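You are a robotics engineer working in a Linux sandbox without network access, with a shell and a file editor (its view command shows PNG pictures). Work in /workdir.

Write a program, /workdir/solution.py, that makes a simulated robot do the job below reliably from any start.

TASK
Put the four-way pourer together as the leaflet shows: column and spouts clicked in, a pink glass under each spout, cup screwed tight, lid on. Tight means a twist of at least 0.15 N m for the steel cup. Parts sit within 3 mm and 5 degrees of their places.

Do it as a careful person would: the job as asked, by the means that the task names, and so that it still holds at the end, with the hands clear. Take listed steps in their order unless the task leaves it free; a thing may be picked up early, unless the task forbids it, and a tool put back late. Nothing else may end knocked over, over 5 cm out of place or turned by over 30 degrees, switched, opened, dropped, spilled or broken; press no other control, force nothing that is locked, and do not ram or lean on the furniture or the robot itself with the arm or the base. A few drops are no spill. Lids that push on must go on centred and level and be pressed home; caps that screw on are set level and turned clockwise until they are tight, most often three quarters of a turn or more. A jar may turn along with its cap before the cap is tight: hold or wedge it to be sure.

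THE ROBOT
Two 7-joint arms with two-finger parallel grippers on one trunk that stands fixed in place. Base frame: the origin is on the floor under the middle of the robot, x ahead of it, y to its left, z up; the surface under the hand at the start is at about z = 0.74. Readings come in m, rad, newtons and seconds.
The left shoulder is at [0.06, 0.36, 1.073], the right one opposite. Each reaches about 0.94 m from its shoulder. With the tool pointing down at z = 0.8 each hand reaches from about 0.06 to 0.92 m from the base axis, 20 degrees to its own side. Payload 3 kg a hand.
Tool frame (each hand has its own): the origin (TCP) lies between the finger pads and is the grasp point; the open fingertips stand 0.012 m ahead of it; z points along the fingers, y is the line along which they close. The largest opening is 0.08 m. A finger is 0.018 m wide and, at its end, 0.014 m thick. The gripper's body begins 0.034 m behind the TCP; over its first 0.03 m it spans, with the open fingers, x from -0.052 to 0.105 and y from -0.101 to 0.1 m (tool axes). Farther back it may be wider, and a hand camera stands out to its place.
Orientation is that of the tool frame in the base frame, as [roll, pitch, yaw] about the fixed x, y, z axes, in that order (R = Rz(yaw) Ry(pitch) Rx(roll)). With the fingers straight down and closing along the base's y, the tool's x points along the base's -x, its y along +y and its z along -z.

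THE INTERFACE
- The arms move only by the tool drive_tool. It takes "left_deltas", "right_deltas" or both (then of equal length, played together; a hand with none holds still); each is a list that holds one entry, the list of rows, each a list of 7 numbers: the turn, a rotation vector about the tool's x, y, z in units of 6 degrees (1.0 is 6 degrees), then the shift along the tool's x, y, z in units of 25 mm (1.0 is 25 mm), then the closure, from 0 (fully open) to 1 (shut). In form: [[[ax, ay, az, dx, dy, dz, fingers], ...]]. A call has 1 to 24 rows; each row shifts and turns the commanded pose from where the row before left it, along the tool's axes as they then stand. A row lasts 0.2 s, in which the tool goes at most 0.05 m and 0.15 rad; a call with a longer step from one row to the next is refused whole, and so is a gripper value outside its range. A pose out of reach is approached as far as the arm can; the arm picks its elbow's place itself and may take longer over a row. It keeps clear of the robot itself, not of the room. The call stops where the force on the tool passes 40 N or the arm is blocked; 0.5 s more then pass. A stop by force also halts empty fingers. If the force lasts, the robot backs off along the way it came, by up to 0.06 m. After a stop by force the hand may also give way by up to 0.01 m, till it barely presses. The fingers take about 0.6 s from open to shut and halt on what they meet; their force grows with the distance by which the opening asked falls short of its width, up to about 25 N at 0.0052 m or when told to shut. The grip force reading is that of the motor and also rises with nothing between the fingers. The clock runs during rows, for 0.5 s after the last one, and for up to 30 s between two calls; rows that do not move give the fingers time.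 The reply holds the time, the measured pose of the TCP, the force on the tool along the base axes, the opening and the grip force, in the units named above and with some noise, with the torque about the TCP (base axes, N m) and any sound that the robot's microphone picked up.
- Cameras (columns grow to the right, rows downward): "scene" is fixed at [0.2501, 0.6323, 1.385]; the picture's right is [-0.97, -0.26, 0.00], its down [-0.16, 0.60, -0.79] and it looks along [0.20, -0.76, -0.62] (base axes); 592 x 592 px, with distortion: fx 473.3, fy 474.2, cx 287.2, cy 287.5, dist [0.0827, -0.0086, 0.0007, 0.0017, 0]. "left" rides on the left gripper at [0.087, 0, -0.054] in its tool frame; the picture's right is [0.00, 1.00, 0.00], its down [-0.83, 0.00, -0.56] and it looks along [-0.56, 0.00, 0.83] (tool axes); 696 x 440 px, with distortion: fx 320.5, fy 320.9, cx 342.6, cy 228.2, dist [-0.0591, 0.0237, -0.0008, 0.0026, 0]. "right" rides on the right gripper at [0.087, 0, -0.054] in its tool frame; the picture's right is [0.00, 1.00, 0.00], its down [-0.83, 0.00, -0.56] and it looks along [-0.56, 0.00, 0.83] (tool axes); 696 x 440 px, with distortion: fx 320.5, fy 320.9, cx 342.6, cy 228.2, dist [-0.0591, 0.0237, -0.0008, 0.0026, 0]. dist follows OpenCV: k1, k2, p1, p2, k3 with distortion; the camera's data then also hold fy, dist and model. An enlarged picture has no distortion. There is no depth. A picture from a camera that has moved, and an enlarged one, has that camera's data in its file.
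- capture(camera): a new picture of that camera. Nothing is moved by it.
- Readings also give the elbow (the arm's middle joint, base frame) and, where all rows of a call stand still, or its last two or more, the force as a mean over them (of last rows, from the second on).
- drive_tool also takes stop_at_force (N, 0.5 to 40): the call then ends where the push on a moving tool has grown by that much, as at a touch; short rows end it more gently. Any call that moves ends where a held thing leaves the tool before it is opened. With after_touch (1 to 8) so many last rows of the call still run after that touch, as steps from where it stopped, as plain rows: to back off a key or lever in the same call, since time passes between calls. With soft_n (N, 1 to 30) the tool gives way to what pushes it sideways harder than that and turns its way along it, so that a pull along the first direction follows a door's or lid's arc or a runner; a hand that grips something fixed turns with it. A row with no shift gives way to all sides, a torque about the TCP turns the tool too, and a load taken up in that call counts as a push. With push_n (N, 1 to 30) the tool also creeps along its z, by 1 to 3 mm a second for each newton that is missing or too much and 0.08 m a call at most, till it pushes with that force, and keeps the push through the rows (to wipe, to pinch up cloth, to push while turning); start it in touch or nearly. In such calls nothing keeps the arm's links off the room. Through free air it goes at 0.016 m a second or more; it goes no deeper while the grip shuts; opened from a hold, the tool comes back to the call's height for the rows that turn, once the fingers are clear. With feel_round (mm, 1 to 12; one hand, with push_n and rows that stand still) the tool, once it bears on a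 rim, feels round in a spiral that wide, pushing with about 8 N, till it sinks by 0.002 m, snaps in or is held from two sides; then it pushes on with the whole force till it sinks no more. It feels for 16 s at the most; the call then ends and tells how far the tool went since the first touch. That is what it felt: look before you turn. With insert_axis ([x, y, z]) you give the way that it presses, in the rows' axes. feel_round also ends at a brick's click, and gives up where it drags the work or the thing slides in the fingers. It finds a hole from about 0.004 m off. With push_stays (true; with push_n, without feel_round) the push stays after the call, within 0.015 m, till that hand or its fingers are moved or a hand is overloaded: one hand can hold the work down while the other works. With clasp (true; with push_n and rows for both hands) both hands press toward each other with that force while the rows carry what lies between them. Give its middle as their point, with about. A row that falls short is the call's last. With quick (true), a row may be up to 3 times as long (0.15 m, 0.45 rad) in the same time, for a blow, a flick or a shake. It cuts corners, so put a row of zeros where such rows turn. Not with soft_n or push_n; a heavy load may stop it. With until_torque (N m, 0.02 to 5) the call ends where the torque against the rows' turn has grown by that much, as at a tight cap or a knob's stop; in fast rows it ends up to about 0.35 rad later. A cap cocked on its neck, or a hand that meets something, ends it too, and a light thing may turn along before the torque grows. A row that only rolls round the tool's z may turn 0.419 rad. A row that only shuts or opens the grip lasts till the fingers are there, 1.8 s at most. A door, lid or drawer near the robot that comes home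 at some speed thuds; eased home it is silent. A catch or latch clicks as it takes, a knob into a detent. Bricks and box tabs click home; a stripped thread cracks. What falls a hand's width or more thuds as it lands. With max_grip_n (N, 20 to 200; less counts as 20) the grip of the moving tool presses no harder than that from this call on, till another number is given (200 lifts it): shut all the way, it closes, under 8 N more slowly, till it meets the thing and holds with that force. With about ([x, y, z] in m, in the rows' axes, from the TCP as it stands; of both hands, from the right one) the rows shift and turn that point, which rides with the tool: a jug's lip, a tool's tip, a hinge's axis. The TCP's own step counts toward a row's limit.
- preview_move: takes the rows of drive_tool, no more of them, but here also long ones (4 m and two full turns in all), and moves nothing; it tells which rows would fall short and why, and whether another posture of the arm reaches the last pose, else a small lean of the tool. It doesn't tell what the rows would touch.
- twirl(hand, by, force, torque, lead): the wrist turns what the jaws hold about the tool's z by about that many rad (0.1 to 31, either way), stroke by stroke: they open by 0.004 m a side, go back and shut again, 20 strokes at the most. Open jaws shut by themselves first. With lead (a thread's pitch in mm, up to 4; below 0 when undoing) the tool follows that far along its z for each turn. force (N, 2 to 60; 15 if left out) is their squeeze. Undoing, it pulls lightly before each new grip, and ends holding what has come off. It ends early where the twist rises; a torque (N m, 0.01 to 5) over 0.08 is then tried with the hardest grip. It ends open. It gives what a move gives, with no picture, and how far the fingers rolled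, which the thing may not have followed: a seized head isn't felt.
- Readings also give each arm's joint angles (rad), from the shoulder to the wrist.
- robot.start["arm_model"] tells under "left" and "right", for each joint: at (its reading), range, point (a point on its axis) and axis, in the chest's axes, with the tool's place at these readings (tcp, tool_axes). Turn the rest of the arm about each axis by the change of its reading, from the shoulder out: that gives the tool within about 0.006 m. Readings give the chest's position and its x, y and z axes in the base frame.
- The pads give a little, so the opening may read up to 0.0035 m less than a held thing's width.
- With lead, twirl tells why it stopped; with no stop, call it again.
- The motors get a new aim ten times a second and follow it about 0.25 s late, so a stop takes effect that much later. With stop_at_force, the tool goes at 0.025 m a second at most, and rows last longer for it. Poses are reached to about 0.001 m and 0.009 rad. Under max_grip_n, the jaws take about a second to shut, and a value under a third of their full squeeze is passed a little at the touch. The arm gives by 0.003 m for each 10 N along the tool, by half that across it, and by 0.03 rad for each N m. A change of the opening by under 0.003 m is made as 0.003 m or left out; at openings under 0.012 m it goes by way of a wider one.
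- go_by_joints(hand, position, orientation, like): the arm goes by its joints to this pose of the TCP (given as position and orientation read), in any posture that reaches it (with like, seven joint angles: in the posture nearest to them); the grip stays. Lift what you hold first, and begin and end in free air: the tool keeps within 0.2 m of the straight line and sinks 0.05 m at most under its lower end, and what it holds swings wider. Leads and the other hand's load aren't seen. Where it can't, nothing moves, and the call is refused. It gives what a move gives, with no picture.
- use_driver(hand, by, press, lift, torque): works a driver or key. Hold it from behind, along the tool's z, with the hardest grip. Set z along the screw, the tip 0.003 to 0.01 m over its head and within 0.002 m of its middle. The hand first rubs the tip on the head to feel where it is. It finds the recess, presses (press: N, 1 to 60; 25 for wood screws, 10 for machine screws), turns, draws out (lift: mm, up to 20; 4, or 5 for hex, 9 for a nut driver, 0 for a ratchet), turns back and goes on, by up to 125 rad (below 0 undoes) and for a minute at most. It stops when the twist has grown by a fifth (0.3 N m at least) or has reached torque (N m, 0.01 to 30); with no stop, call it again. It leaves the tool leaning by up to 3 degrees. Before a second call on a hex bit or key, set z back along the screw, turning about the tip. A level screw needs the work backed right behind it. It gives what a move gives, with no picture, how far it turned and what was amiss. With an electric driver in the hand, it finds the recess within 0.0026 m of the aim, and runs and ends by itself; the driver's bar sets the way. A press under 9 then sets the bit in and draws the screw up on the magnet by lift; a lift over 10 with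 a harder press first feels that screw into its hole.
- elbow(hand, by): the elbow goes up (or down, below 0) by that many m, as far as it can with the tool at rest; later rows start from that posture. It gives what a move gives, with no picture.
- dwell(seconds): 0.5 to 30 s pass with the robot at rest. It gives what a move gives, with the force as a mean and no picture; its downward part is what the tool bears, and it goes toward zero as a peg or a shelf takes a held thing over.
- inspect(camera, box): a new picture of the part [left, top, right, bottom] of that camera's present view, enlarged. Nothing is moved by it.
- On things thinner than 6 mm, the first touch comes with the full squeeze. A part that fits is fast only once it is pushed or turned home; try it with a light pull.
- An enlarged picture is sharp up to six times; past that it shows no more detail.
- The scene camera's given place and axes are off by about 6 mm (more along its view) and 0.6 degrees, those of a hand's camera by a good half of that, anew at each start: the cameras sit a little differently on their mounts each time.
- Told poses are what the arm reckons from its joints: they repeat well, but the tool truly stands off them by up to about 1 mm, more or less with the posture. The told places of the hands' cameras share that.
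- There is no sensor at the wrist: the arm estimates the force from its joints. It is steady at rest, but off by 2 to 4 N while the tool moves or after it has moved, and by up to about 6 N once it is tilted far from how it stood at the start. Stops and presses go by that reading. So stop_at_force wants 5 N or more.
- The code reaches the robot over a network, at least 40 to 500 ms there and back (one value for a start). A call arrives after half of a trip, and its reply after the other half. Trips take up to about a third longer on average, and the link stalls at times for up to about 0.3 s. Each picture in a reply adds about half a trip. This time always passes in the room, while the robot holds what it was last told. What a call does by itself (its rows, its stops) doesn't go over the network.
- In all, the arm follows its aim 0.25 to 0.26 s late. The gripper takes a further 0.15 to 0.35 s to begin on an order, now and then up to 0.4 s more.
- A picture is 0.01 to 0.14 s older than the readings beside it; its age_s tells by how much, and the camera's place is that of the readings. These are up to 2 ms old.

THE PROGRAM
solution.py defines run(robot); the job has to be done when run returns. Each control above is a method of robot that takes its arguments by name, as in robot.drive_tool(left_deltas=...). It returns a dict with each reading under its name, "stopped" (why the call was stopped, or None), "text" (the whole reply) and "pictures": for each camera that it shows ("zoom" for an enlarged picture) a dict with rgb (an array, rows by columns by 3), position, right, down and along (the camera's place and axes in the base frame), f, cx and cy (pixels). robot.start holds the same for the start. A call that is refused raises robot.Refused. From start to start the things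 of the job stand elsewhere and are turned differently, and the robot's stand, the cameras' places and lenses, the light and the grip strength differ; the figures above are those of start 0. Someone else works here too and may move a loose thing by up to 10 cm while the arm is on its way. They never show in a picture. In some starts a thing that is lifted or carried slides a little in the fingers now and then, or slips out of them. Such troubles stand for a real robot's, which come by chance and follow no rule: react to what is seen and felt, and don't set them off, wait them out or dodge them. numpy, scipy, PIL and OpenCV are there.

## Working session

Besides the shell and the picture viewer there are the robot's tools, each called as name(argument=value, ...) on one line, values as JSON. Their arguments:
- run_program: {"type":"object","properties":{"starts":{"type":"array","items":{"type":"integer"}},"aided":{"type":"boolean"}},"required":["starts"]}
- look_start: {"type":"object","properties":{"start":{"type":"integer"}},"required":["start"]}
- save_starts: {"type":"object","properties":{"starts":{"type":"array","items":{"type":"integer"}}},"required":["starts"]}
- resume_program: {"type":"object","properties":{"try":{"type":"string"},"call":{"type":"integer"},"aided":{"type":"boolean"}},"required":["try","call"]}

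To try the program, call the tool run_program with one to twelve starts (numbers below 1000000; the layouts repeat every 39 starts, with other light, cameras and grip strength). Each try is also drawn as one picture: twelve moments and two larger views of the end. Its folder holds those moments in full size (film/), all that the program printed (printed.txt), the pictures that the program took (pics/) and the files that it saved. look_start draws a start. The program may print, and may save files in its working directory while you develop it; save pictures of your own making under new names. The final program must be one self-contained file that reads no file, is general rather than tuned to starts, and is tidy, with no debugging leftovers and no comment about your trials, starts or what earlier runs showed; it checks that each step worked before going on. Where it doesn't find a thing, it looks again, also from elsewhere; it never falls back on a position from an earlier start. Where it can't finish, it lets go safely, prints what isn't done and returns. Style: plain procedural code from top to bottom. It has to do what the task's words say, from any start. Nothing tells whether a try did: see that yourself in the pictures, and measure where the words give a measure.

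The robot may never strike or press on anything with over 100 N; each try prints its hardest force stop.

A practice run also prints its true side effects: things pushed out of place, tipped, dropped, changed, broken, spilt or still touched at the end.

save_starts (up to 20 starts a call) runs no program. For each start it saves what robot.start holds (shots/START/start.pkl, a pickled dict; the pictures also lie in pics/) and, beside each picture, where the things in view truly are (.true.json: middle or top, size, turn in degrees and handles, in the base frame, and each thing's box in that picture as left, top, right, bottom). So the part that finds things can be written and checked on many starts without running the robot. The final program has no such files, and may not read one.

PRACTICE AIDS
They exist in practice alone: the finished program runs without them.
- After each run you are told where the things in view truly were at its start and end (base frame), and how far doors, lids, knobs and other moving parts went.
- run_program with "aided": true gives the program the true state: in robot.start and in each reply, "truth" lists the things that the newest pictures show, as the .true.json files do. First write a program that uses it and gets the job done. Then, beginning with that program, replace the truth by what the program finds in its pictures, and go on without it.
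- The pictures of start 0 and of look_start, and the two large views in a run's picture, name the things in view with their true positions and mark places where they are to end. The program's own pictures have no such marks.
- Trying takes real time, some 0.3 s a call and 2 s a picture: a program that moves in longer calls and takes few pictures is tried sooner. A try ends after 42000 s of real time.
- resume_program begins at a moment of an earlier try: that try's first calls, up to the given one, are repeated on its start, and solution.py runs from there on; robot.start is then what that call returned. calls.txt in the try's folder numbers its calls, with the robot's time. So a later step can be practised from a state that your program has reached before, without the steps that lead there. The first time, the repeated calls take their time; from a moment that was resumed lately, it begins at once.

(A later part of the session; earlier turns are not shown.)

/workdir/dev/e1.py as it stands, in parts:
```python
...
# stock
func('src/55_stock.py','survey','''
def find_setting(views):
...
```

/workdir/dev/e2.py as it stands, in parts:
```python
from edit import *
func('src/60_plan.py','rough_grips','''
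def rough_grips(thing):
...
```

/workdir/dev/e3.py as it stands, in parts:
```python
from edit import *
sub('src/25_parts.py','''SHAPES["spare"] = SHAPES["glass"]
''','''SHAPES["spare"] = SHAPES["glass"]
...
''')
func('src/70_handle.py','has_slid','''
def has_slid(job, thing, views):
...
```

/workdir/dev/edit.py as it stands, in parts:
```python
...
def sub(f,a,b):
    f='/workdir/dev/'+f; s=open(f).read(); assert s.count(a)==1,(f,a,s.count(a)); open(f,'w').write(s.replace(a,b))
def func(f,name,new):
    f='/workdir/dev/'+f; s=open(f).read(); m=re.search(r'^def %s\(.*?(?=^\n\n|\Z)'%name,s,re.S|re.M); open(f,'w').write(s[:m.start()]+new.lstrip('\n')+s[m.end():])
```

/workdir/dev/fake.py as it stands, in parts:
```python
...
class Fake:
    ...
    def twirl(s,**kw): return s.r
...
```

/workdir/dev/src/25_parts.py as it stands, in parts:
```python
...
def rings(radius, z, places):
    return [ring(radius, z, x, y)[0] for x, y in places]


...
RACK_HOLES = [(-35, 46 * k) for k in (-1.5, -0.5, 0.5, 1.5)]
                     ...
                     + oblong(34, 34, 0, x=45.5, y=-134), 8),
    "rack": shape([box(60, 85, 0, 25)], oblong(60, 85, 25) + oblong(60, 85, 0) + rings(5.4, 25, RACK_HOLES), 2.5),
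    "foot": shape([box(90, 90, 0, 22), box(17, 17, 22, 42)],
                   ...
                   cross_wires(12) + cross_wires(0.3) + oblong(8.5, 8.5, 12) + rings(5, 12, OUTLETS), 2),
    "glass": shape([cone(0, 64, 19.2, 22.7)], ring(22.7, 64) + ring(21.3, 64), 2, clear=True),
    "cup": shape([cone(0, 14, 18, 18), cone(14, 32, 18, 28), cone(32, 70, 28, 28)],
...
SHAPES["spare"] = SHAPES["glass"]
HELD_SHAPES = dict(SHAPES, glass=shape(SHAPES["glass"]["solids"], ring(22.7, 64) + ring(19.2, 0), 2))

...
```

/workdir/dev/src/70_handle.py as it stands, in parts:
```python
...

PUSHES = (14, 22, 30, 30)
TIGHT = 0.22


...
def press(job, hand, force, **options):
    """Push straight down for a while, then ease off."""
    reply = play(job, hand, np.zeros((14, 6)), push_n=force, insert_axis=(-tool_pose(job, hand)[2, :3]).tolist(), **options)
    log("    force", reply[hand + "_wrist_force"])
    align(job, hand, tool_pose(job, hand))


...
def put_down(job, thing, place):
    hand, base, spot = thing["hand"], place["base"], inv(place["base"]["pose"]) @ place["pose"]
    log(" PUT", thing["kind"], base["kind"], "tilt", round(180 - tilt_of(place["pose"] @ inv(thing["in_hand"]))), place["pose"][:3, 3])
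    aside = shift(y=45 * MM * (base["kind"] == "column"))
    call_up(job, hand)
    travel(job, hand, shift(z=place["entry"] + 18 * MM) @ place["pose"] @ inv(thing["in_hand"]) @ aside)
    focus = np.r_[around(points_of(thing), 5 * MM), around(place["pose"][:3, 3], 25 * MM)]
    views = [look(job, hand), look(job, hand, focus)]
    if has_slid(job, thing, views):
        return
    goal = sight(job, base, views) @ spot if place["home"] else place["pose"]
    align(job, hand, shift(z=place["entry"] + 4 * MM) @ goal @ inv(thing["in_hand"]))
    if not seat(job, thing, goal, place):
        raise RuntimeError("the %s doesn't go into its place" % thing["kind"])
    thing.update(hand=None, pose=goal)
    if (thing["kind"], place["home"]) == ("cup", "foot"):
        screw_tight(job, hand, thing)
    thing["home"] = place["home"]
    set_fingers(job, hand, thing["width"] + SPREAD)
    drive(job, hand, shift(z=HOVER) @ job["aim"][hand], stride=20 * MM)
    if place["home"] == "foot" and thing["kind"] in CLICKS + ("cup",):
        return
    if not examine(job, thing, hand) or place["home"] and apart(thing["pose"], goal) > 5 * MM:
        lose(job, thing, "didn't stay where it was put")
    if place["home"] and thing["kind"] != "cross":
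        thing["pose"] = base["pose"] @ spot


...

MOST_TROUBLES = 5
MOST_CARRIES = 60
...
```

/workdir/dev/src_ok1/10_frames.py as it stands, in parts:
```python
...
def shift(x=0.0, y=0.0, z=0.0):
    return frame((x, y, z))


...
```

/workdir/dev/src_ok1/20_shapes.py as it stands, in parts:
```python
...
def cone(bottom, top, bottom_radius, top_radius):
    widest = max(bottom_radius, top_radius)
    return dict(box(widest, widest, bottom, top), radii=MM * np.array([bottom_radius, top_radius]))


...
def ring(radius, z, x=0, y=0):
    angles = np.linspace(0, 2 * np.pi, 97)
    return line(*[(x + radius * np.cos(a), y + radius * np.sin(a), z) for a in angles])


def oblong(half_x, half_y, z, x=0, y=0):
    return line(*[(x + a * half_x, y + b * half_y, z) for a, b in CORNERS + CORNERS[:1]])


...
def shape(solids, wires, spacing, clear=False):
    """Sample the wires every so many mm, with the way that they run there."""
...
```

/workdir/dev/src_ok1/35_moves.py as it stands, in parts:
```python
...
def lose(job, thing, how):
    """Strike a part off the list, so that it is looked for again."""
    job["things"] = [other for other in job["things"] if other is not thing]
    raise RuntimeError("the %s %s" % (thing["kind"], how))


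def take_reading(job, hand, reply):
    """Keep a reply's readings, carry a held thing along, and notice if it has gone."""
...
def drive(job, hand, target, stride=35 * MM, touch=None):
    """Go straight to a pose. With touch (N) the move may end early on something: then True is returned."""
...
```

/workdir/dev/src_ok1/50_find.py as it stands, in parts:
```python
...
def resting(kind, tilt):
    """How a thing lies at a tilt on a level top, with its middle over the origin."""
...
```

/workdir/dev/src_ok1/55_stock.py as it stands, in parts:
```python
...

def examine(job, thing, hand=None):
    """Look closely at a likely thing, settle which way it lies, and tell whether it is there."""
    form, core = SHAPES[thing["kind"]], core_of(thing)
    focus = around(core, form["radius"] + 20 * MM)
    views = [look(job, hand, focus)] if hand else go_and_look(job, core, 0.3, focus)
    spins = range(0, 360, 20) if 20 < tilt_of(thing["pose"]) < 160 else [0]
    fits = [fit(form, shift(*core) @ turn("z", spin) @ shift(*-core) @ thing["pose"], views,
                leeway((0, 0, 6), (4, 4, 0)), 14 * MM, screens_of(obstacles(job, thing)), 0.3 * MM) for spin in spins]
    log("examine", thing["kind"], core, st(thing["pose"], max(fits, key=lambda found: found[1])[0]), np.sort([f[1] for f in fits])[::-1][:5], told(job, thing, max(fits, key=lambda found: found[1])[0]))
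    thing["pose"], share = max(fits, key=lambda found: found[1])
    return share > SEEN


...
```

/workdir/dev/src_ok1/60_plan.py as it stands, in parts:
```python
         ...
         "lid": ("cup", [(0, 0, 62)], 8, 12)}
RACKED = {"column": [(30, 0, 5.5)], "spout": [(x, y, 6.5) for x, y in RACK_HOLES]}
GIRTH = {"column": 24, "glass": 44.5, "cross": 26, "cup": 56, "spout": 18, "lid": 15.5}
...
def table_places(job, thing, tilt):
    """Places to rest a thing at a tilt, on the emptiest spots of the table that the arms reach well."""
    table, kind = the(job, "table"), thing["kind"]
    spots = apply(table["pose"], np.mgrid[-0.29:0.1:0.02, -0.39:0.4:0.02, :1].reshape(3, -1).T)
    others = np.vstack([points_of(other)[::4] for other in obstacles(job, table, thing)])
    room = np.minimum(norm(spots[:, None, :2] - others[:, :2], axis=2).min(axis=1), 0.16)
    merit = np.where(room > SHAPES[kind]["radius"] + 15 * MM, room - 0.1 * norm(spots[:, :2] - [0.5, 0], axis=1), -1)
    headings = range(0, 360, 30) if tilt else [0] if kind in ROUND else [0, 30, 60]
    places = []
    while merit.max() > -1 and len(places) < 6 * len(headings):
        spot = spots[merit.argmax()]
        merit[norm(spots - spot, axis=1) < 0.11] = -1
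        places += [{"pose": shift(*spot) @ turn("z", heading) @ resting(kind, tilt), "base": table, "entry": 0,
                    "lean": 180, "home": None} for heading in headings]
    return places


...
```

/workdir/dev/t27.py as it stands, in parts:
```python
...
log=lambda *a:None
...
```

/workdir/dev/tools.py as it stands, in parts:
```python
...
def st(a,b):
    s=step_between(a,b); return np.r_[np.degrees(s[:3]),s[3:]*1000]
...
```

```bash
cd /workdir/dev; ls ../runs | tail -8; cat ../runs/022*/log.txt | sed -E 's/ +/ /g' | cut -c1-330 | tail -40; cat t20.py t22.py
```

```text
018_start2
019_start2
020_start5
021_start0
021_start2
021_start4
021_start5
022_start4
# planning on true layouts with a kinematic fake
exec(open('tools.py').read()); exec(open('devhead.py').read())
from fake import Fake
import sys,traceback
def fake_stock(job):
    raise SystemError
def fake_survey(job):
    T=true_things(S); rng=np.random.default_rng(SEED*100+S)
    T=sorted(T,key=lambda t:(['table','leaflet','foot','rack']+list(WANTED)).index(t['kind']))
    T=[new_thing(t['kind'],t['pose']) for t in T]
    for t in T:
        if t['kind']=='column' or t['kind']=='spout' and tilt_of(t['pose'])<20: t['home']='rack'
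        elif t['kind'] in('spout','cup'):
            m=middle_of(t); best=None
            for k in range(30):
                p=shift(m[0],m[1],.74)@turn('z',rng.uniform(0,360))@resting(t['kind'],tilt_of(t['pose']))
                pts=np.vstack([apply(p,hull_of(s)) for s in SHAPES[t['kind']]['solids']]); g=gaps(np.c_[pts,np.zeros(len(pts))][None],[o for o in T[1:] if o is not t and o['kind']!='leaflet']).min()
                if best is None or g>best[0]: best=(g,p)
                if g>0: break
            t['pose']=best[1]
    for i in range(4):
        for j in range(3): T.append(new_thing('spare',T[0]['pose']@shift(.172+.062*j,-.355+.062*i)))
    for k in WANTED: WANTED[k]=len(of_kind(T,k))
    job['things']=T; job['surveyed']=True
survey=fake_survey; take_stock=fake_stock
fit=lambda form,guess,*a,**k:(guess,.9); look=lambda *a:dict(screens=[]); press=lambda job,*a,**k:job.update(snapped=True); screw_tight=lambda *a:None
_pick=pick_up
def pick_up(job,plan):
    job['robot'].grab=plan['grip']['width']-.001; OUT.append('%s%s>%s%d%s'%(plan['thing']['kind'][:2],plan['hand'][0].upper(),plan['to']['base']['kind'][:2],plan['cost'],'R'*int(plan['grip']['doubt']!=.004))); _pick(job,plan)
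SEED=int(sys.argv[1])
for S in eval(sys.argv[2]):
    os.makedirs(f'/tmp/f{SEED}/start{S}',exist_ok=True); os.chdir(f'/tmp/f{SEED}/start{S}'); _LOG.clear(); OUT=[]; t0=time.time(); F=Fake(S,globals())
    import io,contextlib; b=io.StringIO()
    try:
        with contextlib.redirect_stdout(b): run(F)
    except SystemError: pass
    print(S,'%.0fs'%(time.time()-t0),F.n,len(OUT),' '.join(o for o in OUT if len(sys.argv)>3 or not re.match(r'((gl.>fo|co.>fo|sp.>cr|cu.>cr|li.>cu|cr.>co|cu.>ta)\d|sp.>ra(\d|1[0-3])|sp.>ta(1\d|2[0-5]))$',o)),b.getvalue().replace('The pourer is complete.','').strip(),flush=True)
exec(open('tools.py').read())
import sys
def tr(run,lo,hi,name='spout',near=None):
    f=open(rundir(run)+'/rec.pkl','rb'); i=0
    while True:
        try: n,kw,r=pickle.load(f)
        except EOFError: break
        if lo<=i<=hi:
            s=''
            if 'left_position' in r: s='L %s w%.4f R %s w%.4f'%(r['left_position'],r['left_width'],r['right_position'],r['right_width'])
            print(i,n,s,r.get('heard',''))
            for t in r.get('truth') or []:
                if t['name']==name and (near is None or norm(np.array(t['centre'][:2])-near)<.05): print('      ',t['centre'],t['tilt'],t['yaw'])
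        i+=1
if __name__=='__main__':
    tr((17,0),223,231,near=[.38,.06]); tr((17,2),109,117,near=[.43,.12]); tr((17,4),195,205,near=[.38,.07]); tr((17,4),277,285,near=[.37,.2])
    for s in (0,2,4):
        n,j=jobs(rundir((17,s)))[-1]; print(s, apply(j['things'][2]['pose'],np.c_[RACK_HOLES,[25]*4]*MM).round(4).tolist())cat: '../runs/022*/log.txt': No such file or directory
```

```bash
cd /workdir/dev; cat ../runs/022*/printed.txt | cut -c1-300 | tail -20; cat ../solution.py | head -40; grep -n -- "--- cpu\|PUT\|PICK" ../runs/021_start4/log.txt | cut -c1-80 | tr '\n' ';' | sed -E 's/ +/ /g' | cut -c1-5000
```

```text
[('pourer', [0.45, -0.146, 0.761], 152.0), ('red cr', [0.45, -0.146, 0.856], -117.0), ('steel ', [0.45, -0.146, 0.897], -80.0)] [0.4494, -0.1458, 0.9244] 0.0692 7.243 None the twist at the wrist rose to the torque asked for
[('pourer', [0.45, -0.146, 0.761], 152.0), ('red cr', [0.45, -0.146, 0.856], -117.0), ('steel ', [0.45, -0.146, 0.9], 60.0)] [0.4498, -0.1448, 0.9269] 0.0692 -15.01 None None
[('pourer', [0.45, -0.146, 0.761], 152.0), ('red cr', [0.45, -0.146, 0.856], -117.0), ('steel ', [0.45, -0.146, 0.902], -87.0)] [0.4496, -0.1451, 0.9285] 0.0692 -10.001 None None
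0.22
[('pourer', [0.45, -0.146, 0.761], 152.0), ('red cr', [0.45, -0.146, 0.856], -117.0), ('steel ', [0.45, -0.146, 0.898], -78.0)] [0.4494, -0.1463, 0.9289] 0.069 18.675 None None
0.22
[('pourer', [0.45, -0.146, 0.761], 152.0), ('red cr', [0.45, -0.146, 0.856], -117.0), ('steel ', [0.45, -0.146, 0.897], -78.0)] [0.4496, -0.1458, 0.9278] 0.069 5.428 None the twist at the wrist rose to the torque asked for
0.3
[('pourer', [0.45, -0.146, 0.761], 152.0), ('red cr', [0.45, -0.146, 0.856], -117.0), ('steel ', [0.45, -0.146, 0.897], -81.0)] [0.4497, -0.1459, 0.9278] 0.069 0.035 None the twist at the wrist rose to the torque asked for
0.4
[('pourer', [0.45, -0.146, 0.761], 152.0), ('red cr', [0.45, -0.146, 0.856], -117.0), ('steel ', [0.45, -0.146, 0.897], -83.0)] [0.4499, -0.146, 0.9279] 0.0683 0.017 None the twist at the wrist rose to the torque asked for
0.55
[('pourer', [0.45, -0.146, 0.761], 152.0), ('red cr', [0.45, -0.146, 0.856], -117.0), ('steel ', [0.45, -0.146, 0.897], -84.0)] [0.4501, -0.1462, 0.9281] 0.0693 0.017 None the twist at the wrist rose to the torque asked for
0.8
[('pourer', [0.449, -0.146, 0.761], 152.0), ('red cr', [0.45, -0.146, 0.856], -117.0), ('steel ', [0.449, -0.146, 0.897], -85.0)] [0.4494, -0.1452, 0.9287] 0.0688 1.501 None None
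import numpy as np
def run(robot):
    r=robot.start; h='left' if r['left_position'][1]<.3 else 'right'
    def show(r): print([(t['name'][:6],t['centre'],t['yaw']) for t in r.get('truth',[]) if t['name'] in('pourer foot','steel cup','red cross piece')],r[h+'_position'],r[h+'_width'],r.get('fingers rolled'),r.get('heard'),r['stopped'])
    show(r)
    r=robot.twirl(hand=h,by=-31,force=15,torque=.5,lead=-1.25); show(r)
    if not r['stopped']: r=robot.twirl(hand=h,by=-10,force=15,lead=-1.25); show(r)
    for t in (.22,.22,.3,.4,.55,.8):
        r=robot.twirl(hand=h,by=20 if t<.25 else 1.5,force=15,torque=t,lead=1.25); print(t); show(r)
1:[0 0] --- cpu 1;36:[69 123] PICK column left 3.58 lean 0 tilt 0 0.024 [0.44 0.14 0.8 ] to foot;39:[77 135] --- cpu 18;40:[77 135] PUT column foot tilt 0 [ 0.45 -0.15 0.76];49:[89 155] --- cpu 18;50:[89 155] PICK spout right 16.078 lean 45 tilt 46 0.018 [0.37 0.01 0.75] to ra;53:[99 173] --- cpu 20;54:[99 173] PUT spout rack tilt 45 [0.38 0.07 0.75];60:[110 188] --- cpu 21;61:[110 188] PICK spout left 9.749 lean 60 tilt 31 0.018 [ 0.61 -0.05 0.75] to ;63:[114 198] --- cpu 22;64:[114 198] PICK spout left 9.764 lean 60 tilt 31 0.018 [ 0.61 -0.05 0.75] to ;67:[121 208] --- cpu 23;68:[121 208] PUT spout rack tilt 60 [0.38 0.21 0.75];75:[131 223] --- cpu 23;76:[131 223] PICK spout right 12.099 lean 30 tilt 61 0.018 [0.31 0.02 0.75] to r;79:[140 240] --- cpu 24;80:[140 240] PUT spout rack tilt 30 [0.38 0.16 0.75];86:[150 255] --- cpu 25;87:[150 255] PICK cup right 4.743 lean 30 tilt 43 0.056 [ 0.62 -0.28 0.77] to t;90:[160 272] --- cpu 26;91:[160 272] PUT cup table tilt 30 [0.54 0.01 0.74];97:[170 285] --- cpu 27;98:[170 285] PICK spout left 13.188 lean 45 tilt 46 0.018 [0.54 0.2 0.75] to ra;101:[180 304] --- cpu 28;102:[180 304] PUT spout rack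 tilt 45 [0.38 0.11 0.75];109:[190 320] --- cpu 28;110:[190 320] PICK glass right 4.534 lean 20 tilt 20 0.044 [ 0.5 -0.36 0.77] t;113:[199 341] --- cpu 29;114:[199 341] PUT glass foot tilt 20 [ 0.5 -0.17 0.75];120:[208 353] --- cpu 30;121:[208 353] PICK glass right 5.538 lean 30 tilt 30 0.044 [ 0.31 -0.47 0.77] t;124:[212 360] --- cpu 30;146:[247 418] PICK glass right 5.418 lean 30 tilt 30 0.044 [ 0.37 -0.52 0.77] t;149:[254 431] --- cpu 38;150:[254 431] PUT glass foot tilt 30 [ 0.48 -0.09 0.76];156:[263 443] --- cpu 38;157:[263 443] PICK glass right 4.758 lean 0 tilt 0 0.044 [ 0.55 -0.45 0.77] to ;160:[273 458] --- cpu 39;161:[273 458] PUT glass foot tilt 0 [ 0.4 -0.12 0.76];167:[282 472] --- cpu 40;168:[282 472] PICK glass right 5.347 lean 30 tilt 30 0.044 [ 0.37 -0.37 0.77] t;171:[291 486] --- cpu 40;172:[291 486] PUT glass foot tilt 30 [ 0.42 -0.2 0.76];179:[300 497] --- cpu 41;180:[300 497] PICK cross left 6.86 lean 0 tilt 0 0.026 [0.64 0.1 0.75] to colum;183:[310 515] --- cpu 41;184:[310 515] PUT cross column tilt 0 [ 0.45 -0.14 0.85];190:[321 530] --- cpu 42;191:[321 530] PICK cup left 3.368 lean 0 tilt 0 0.056 [0.54 0.01 0.79] to cross;193:[326 535] --- cpu 43;194:[326 535] PICK cup left 3.38 lean 0 tilt 0 0.056 [0.54 0.01 0.79] to cross;197:[334 546] --- cpu 43;198:[334 546] PUT cup cross tilt 0 [ 0.45 -0.15 0.86];209:[348 688] --- cpu 44;210:[348 688] PICK spout right 7.921 lean 10 tilt 10 0.018 [0.38 0.06 0.77] to c;212:[353 697] --- cpu 45;213:[353 697] PICK spout right 7.967 lean 10 tilt 10 0.018 [0.38 0.07 0.77] to c;216:[361 708] --- cpu 45;217:[361 708] PUT spout cross tilt 10 [ 0.5 -0.17 0.84];227:[374 732] --- cpu 46;228:[374 732] PICK spout left 8.176 lean 10 tilt 10 0.018 [0.38 0.11 0.77] to cr;231:[384 749] --- cpu 47;232:[384 749] PUT spout cross tilt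 10 [ 0.48 -0.09 0.84];241:[397 771] --- cpu 48;242:[397 771] PICK spout right 8.091 lean 10 tilt 10 0.018 [0.38 0.16 0.77] to c;245:[407 789] --- cpu 48;246:[407 789] PUT spout cross tilt 10 [ 0.4 -0.12 0.84];256:[421 813] --- cpu 49;257:[421 813] PICK spout right 8.211 lean 10 tilt 10 0.018 [0.38 0.2 0.77] to c;260:[431 828] --- cpu 50;261:[431 828] PUT spout cross tilt 10 [ 0.42 -0.2 0.84];271:[445 852] --- cpu 51;272:[445 852] PICK lid right 5.28 lean 0 tilt 0 0.015 [ 0.71 -0.32 0.74] to cup;275:[454 866] --- cpu 51;276:[454 866] PUT lid cup tilt 0 [ 0.45 -0.14 0.93];
```

```bash
cd /workdir/dev; export OMP_NUM_THREADS=1; grep -h "twirl" ../runs/021*/log.txt | cut -c1-110; cat > /tmp/e.py <<'EOF'
import sys; sys.path.insert(0,'/workdir/dev')
from edit import *
sub('src/25_parts.py','shape([cone(0, 64, 19.2, 22.7)], ring(22.7, 64) + ring(21.3, 64), 2, clear=True)','shape([cone(0, 64, 18.55, 22.8)], ring(22.7, 64) + ring(21.3, 64), 2, clear=True)')
sub('src/25_parts.py','ring(22.7, 64) + ring(19.2, 0), 2))','ring(22.85, 64) + ring(18.7, 2.2) + ring(19.2, 9.5), 2))')
sub('src/25_parts.py','shape([box(60, 85, 0, 25)], oblong(60, 85, 25) + oblong(60, 85, 0) + rings(5.4, 25, RACK_HOLES), 2.5)','shape([box(60, 85, 0, 26)], oblong(60, 85, 26) + oblong(60, 85, 0) + rings(5.4, 26, RACK_HOLES), 2.5)')
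sub('src/60_plan.py','{"column": [(30, 0, 5.5)], "spout": [(x, y, 6.5) for x, y in RACK_HOLES]}','{"column": [(30, 0, 6)], "spout": [(x, y, 7) for x, y in RACK_HOLES]}')
sub('src/60_plan.py','''resting(kind, tilt), "base": table, "entry": 0,
                    "lean": 180, "home": None}''','''resting(kind, tilt), "base": table,
                    "entry": 6 * MM, "lean": 180, "home": None}''')
sub('src/70_handle.py','''PUSHES = (14, 22, 30, 30)
TIGHT = 0.22
''','''PUSHES = {"column": (14, 22, 30, 30), "spout": (14, 22, 30, 30), "lid": (22, 30)}
TIGHT = 0.3
PITCH = 1.25
HALF_THREAD = 12
''')
func('src/70_handle.py','screw_tight','')
func('src/70_handle.py','seat','''
def screw_tight(job, cup):
    """Turn the held cup down its thread till it is tight. If it jams early, undo it again and return False."""
    hand, rolled = cup["hand"], 0.0
    for _ in range(5):
        reply = take_reading(job, hand, job["robot"].twirl(hand=hand, by=20, force=15, torque=TIGHT, lead=PITCH))
        rolled += reply["fingers rolled"]
        if "torque asked for" in (reply["stopped"] or ""):
            if rolled < HALF_THREAD:
                take_reading(job, hand, job["robot"].twirl(hand=hand, by=-rolled - 1, force=15, lead=-PITCH))
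            return rolled >= HALF_THREAD
    job["troubles"] = MOST_TROUBLES
    lose(job, cup, "doesn't get tight")


def seat(job, thing, goal, place):
    """Lower a held part into its place, feeling for it if need be, fasten it, and tell whether that worked."""
    hand, kind = thing["hand"], thing["kind"]
    deep = goal[2, 3] + (8 if kind == "cup" else 4.5) * MM
    job["snapped"] = False
    drive(job, hand, shift(z=-4 * MM) @ goal @ inv(thing["in_hand"]), stride=2 * MM, touch=7)
    log("  down", st(goal, thing["pose"]), job["reading"][hand + "_wrist_force"])
    if not place["home"]:
        return True
    if thing["pose"][2, 3] > deep and not job["snapped"]:
        press(job, hand, 8, feel_round=4)
        log("  felt", st(goal, thing["pose"]), job["reading"][hand + "_wrist_force"])
    if thing["pose"][2, 3] > deep + 2 * MM * (kind == "lid") and not job["snapped"]:
        return False
    if place["home"] != "foot" or kind not in FASTENED:
        return True
    if kind == "cup":
        return screw_tight(job, thing)
    for force in PUSHES[kind]:
        if not job["snapped"]:
            press(job, hand, force, soft_n=2)
    log("  pressed", st(goal, thing["pose"]), job["snapped"])
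    return job["snapped"] or kind == "lid" and thing["pose"][2, 3] < goal[2, 3] + 2 * MM
''')
sub('src/70_handle.py','''    thing.update(hand=None, pose=goal)
    if (thing["kind"], place["home"]) == ("cup", "foot"):
        screw_tight(job, hand, thing)
    thing["home"] = place["home"]
''','''    thing.update(hand=None, pose=goal, home=place["home"])
''')
sub('src/70_handle.py','if not examine(job, thing, hand) or place["home"]','if not examine(job, thing, hand, GLIMPSED) or place["home"]')
sub('src/55_stock.py','def examine(job, thing, hand=None):','def examine(job, thing, hand=None, enough=SEEN):')
sub('src/55_stock.py','    return share > SEEN\n','    return share > enough\n')
sub('src/70_handle.py','MOST_TROUBLES = 5','MOST_TROUBLES = 10')
EOF
python /tmp/e.py; python - <<'EOF'
import re
f='/workdir/dev/src/70_handle.py'; s=open(f).read(); s=re.sub(r'\n{4,}','\n\n\n',s); open(f,'w').write(s)
EOF
sed -i 's/screw_tight=lambda \*a:None/screw_tight=lambda *a:True/' t20.py; ./build.sh; python t27.py "[(21,0),(21,2),(21,4),(21,5)]" glass | cut -c1-200 | tail -30; python t20.py 0 "[6,7]"
```

```text
[439 749]    > twirl fingers rolled: 20.001 | strokes: 7
[440 784]    > twirl fingers rolled: 5.009 | strokes: 4 | stopped: the twist at the wrist rose to the torque a
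[342 670]    > twirl fingers rolled: 20.001 | strokes: 7
[343 707]    > twirl fingers rolled: 4.712 | strokes: 4 | stopped: the twist at the wrist rose to the torque a
[345 639]    > twirl fingers rolled: 17.977 | strokes: 7
[346 686]    > twirl fingers rolled: 7.243 | strokes: 5 | stopped: the twist at the wrist rose to the torque a
[434 708]    > twirl fingers rolled: 17.279 | strokes: 7
[435 756]    > twirl fingers rolled: 7.697 | strokes: 5 | stopped: the twist at the wrist rose to the torque a
1526 ../solution.py
(21, 2) 224 glass [1.6 1.2 0.5 1.1 7.7 0.6 2.5 8.7 0.8]
(21, 2) 229 glass [ 0.7  0.2  1.2  8.7  1.2  1.7  9.5 17.5  1.7]
(21, 4) 254 glass [ 1.4  1.2  0.8  1.7  8.8  0.6  1.4 -1.3  1.5]
(21, 5) 353 glass [ 1.   0.4  0.5  1.4  7.   0.3  1.2 18.   4.4]
glass 17 [1.1 1.  0.5 2.4 3.5 0.6 2.6 6.5 1.3]
6 17s 295 19 spL>ta26 
7 18s 283 19  
```

```bash
cd /workdir/dev; cat t27.py; cat tools.py
```

```text
# replay of in-hand fits, with made-up slides
exec(open('tools.py').read()); exec(open('devhead.py').read())
import types
log=lambda *a:None
rng=np.random.default_rng(0); res={}
for run in eval(sys.argv[1]):
    P,C=load(run); J=jobs(rundir(run))
    for (n,job),(n2,_) in zip(J,J[1:]+[(9999,0)]):
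        held=[t for t in job['things'] if t['hand']]
        ns=[p['n'] for p in P if n<p['n']<=n2][:2]
        if not held or len(ns)<2 or ns[1]!=ns[0]+1 or (len(sys.argv)>2 and held[0]['kind'] not in sys.argv[2]): continue
        t=held[0]; V=views_at(P,job,ns); job['reading']=[p for p in P if p['n']==ns[0]][0]['r']; tool=V[0]['tool']; ih=t['in_hand']
        tr=min([x for x in V[0]['truth'] if x['name']==NAMES[t['kind']]],key=lambda x:norm(x['centre']-tool[:3,3]))
        row=[]
        for slide in (0,rng.uniform(4,9),rng.uniform(9,18)):
            t['pose']=shift(z=slide*MM)@tool@turn('y',rng.normal()*2*(slide>0))@ih; t['in_hand']=inv(tool)@t['pose']
            has_slid(job,t,V) and has_slid(job,t,V)
            e=(middle_of(t)-tr['centre'])*1000; row+=[norm(e[:2]),e[2],tilt_of(t['pose'])-tr['tilt']]
        res.setdefault(t['kind'],[]).append(row)
        if np.abs(row).max()>3: print(run,n,t['kind'],np.array(row).round(1))
for k,r in res.items(): print(k,len(r),np.sqrt(np.mean(np.square(r),axis=0)).round(1))
import pickle,glob,json,os,re
from PIL import Image
for f in sorted(glob.glob('/workdir/dev/src/*.py')): exec(compile(open(f).read(),f,'exec'))
np.set_printoptions(precision=2,suppress=True,linewidth=200)
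def rundir(n): return glob.glob('/workdir/runs/%03d_*'%n)[0] if isinstance(n,int) else '/workdir/runs/%03d_start%d'%n
def load(n):
    d=rundir(n); f=open(d+'/rec.pkl','rb'); calls=[]
    while True:
        try: calls.append(pickle.load(f))
        except EOFError: break
    files=[x for x in sorted(glob.glob(d+'/pics/*.png'),key=lambda s:int(os.path.basename(s).split('_')[0])) if not os.path.basename(x).startswith('000')]
    out=[];last=None
    for ci,(name,kw,r) in enumerate(calls):
        if 'left_position' in r: last=r
        if name in('capture','inspect'):
            p=dict(list(r['pictures'].values())[0]); p['file']=files[len(out)]; p['rgb']=np.array(Image.open(p['file']).convert('RGB'))
            h=kw['camera']; p['hand']=h; p['told']=frame(p['position'],Rotation.from_matrix(np.c_[p['right'],p['down'],p['along']]).as_matrix())
            if h!='scene':
                p['tool']=frame(last[h+'_position'],Rotation.from_euler('xyz',last[h+'_orientation']).as_matrix()); p['width']=last[h+'_width']
            p['r']=last; p['n']=ci; p['truth']=r.get('truth'); out.append(p)
    return out,calls
def draw(view,items,up=1,gain=1.4,screens=(),crop=None):
    im=(255*(view['rgb']/255.)**(1/gain)).astype(np.uint8)
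    im=cv2.resize(im,None,fx=up,fy=up,interpolation=cv2.INTER_CUBIC); allp=[]
    for form,pose in items:
        p=edge_profiles(form,pose,view,1*MM,screens)
        if not p: continue
        m,w=matches(p,np.zeros(6),0.2*MM); allp.append(p['pixels'])
        for u,ww in zip(p['pixels'],w):
            cv2.circle(im,tuple(int(x) for x in np.rint(((u+.5)*up-.5)*16)),14,(0,255,0) if ww>0.4 else (255,0,255),-1,cv2.LINE_AA,4)
    if crop and allp:
        a=np.vstack(allp)*up; c=(a.max(0)+a.min(0))/2; s=max((a.max(0)-a.min(0)).max()*1.25,40)
        im=cv2.resize(cv2.getRectSubPix(im,(int(s),int(s)),tuple(map(float,c))),(crop,crop),interpolation=cv2.INTER_AREA)
    return im
def grid(ims,cols,out='/workdir/dev/m.png'):
    h=max(i.shape[0] for i in ims);w=max(i.shape[1] for i in ims)
    M=np.zeros((h*((len(ims)+cols-1)//cols),w*cols,3),np.uint8)
    for i,im in enumerate(ims): M[i//cols*h:i//cols*h+im.shape[0],i%cols*w:i%cols*w+im.shape[1]]=im
    Image.fromarray(M).save(out)
def st(a,b):
    s=step_between(a,b); return np.r_[np.degrees(s[:3]),s[3:]*1000]
NOM=frame((0.0865,0,-0.0538),np.c_[[0,1,0],unit(np.array([-0.8264,0,-0.5632])),unit(np.array([-0.5632,0,0.8264]))])
def bundle(build,x0,sig,tols=(1.0,0.6,0.35,0.2,0.15,0.15),verbose=True):
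    """build(x)-> list of (form,pose,view); generic dims/poses fit"""
    x=np.array(x0,float); sig=np.array(sig,float); x0=x.copy()
    for tol in tols:
        base=build(x); obs=[]
        for form,pose,view in base:
            p=edge_profiles(form,pose,view,3*tol*MM,())
            if not p: obs.append(None); continue
            m,w=matches(p,np.zeros(6),tol*MM)
            P=outline(form,apply(inv(pose),view['camera'][:3,3]))[0]; U=project(view,apply(pose,P))[0]
            idx=norm(p['pixels'][:,None]-U[None],axis=2).argmin(1)
            obs.append((idx,p['normal'],p['pixels'],m,w,len(P)))
        def res(items):
            o=[]
            for (form,pose,view),ob in zip(items,obs):
                if ob is None: continue
                P=outline(form,apply(inv(pose),view['camera'][:3,3]))[0]
                if len(P)!=ob[5]: return None
                o.append(((project(view,apply(pose,P[ob[0]]))[0]-ob[2])*ob[1]).sum(1))
            return np.concatenate(o)
        J=[]
        for i in range(len(x)):
            for e in (1e-3,-1e-3):
                y=x.copy(); y[i]+=e*sig[i]; r=res(build(y))
                if r is not None: break
            J.append(r/e if r is not None else 0*res(base))
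        J=np.array(J).T; m=np.concatenate([o[3] for o in obs if o]); w=np.concatenate([o[4] for o in obs if o])
        H=(J.T*w)@J+np.eye(len(x)); x=x+sig*np.linalg.solve(H,(J.T*w)@m-(x-x0)/sig)
    if verbose: print('share %.2f rms %.2f'%(w.mean(),np.sqrt((w*m*m).sum()/w.sum())))
    return x,sig*np.sqrt(np.diag(inv(H)))
def d6(v): return np.r_[np.radians(v[:3]),np.array(v[3:6])*MM]
def survey_views(s,run=11,calibrated=True):
    P,C=load((run,s)); M=pickle.load(open(rundir((run,s))+'/mount.pkl','rb'))
    return [make_view(p,p['tool']@(M[p['hand']] if calibrated else CAMERA_MOUNT),[(finger_shape(p['width']),p['tool'])]) for p in P if 'zoom' not in p['file']]
def jobs(d):
    f=open(d+'/jobs.pkl','rb'); out=[]
    while True:
        try: out.append(pickle.load(f))
        except EOFError: break
    import types
    for n,j in out: j['robot']=types.SimpleNamespace(start=j['start'],Refused=KeyError,truth=None)
    return out
def top(job,extra=(),scale=600):
    im=np.full((int(.95*scale),int(1.15*scale),3),255,np.uint8); px=lambda p:np.int32(np.c_[(.5-p[:,1])*scale,(1.1-p[:,0])*scale])
    col={'table':(225,220,200),'leaflet':(200,200,255),'rack':(200,150,80),'foot':(70,70,70),'glass':(255,130,180),'spare':(170,200,200),'cross':(220,0,0),'lid':(220,0,0),'cup':(120,140,170),'spout':(0,0,0),'column':(0,120,0)}
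    for t in job['things']:
        for s in SHAPES[t['kind']]['solids'][:1 if t['kind']=='table' else 9]: cv2.fillConvexPoly(im,cv2.convexHull(px(apply(t['pose'],hull_of(s)))),col[t['kind']])
    for p in extra: cv2.circle(im,tuple(map(int,px(np.array([p]))[0])),3,(0,160,255),-1)
    return im
def views_at(P,job,ns):
    return [dict(make_view(p,p['tool']@job['mount'][p['hand']],[(finger_shape(p['width']),p['tool'])]),tool=p['tool'],hand=p['hand'],truth=p['truth']) for p in P if p['n'] in ns]
```

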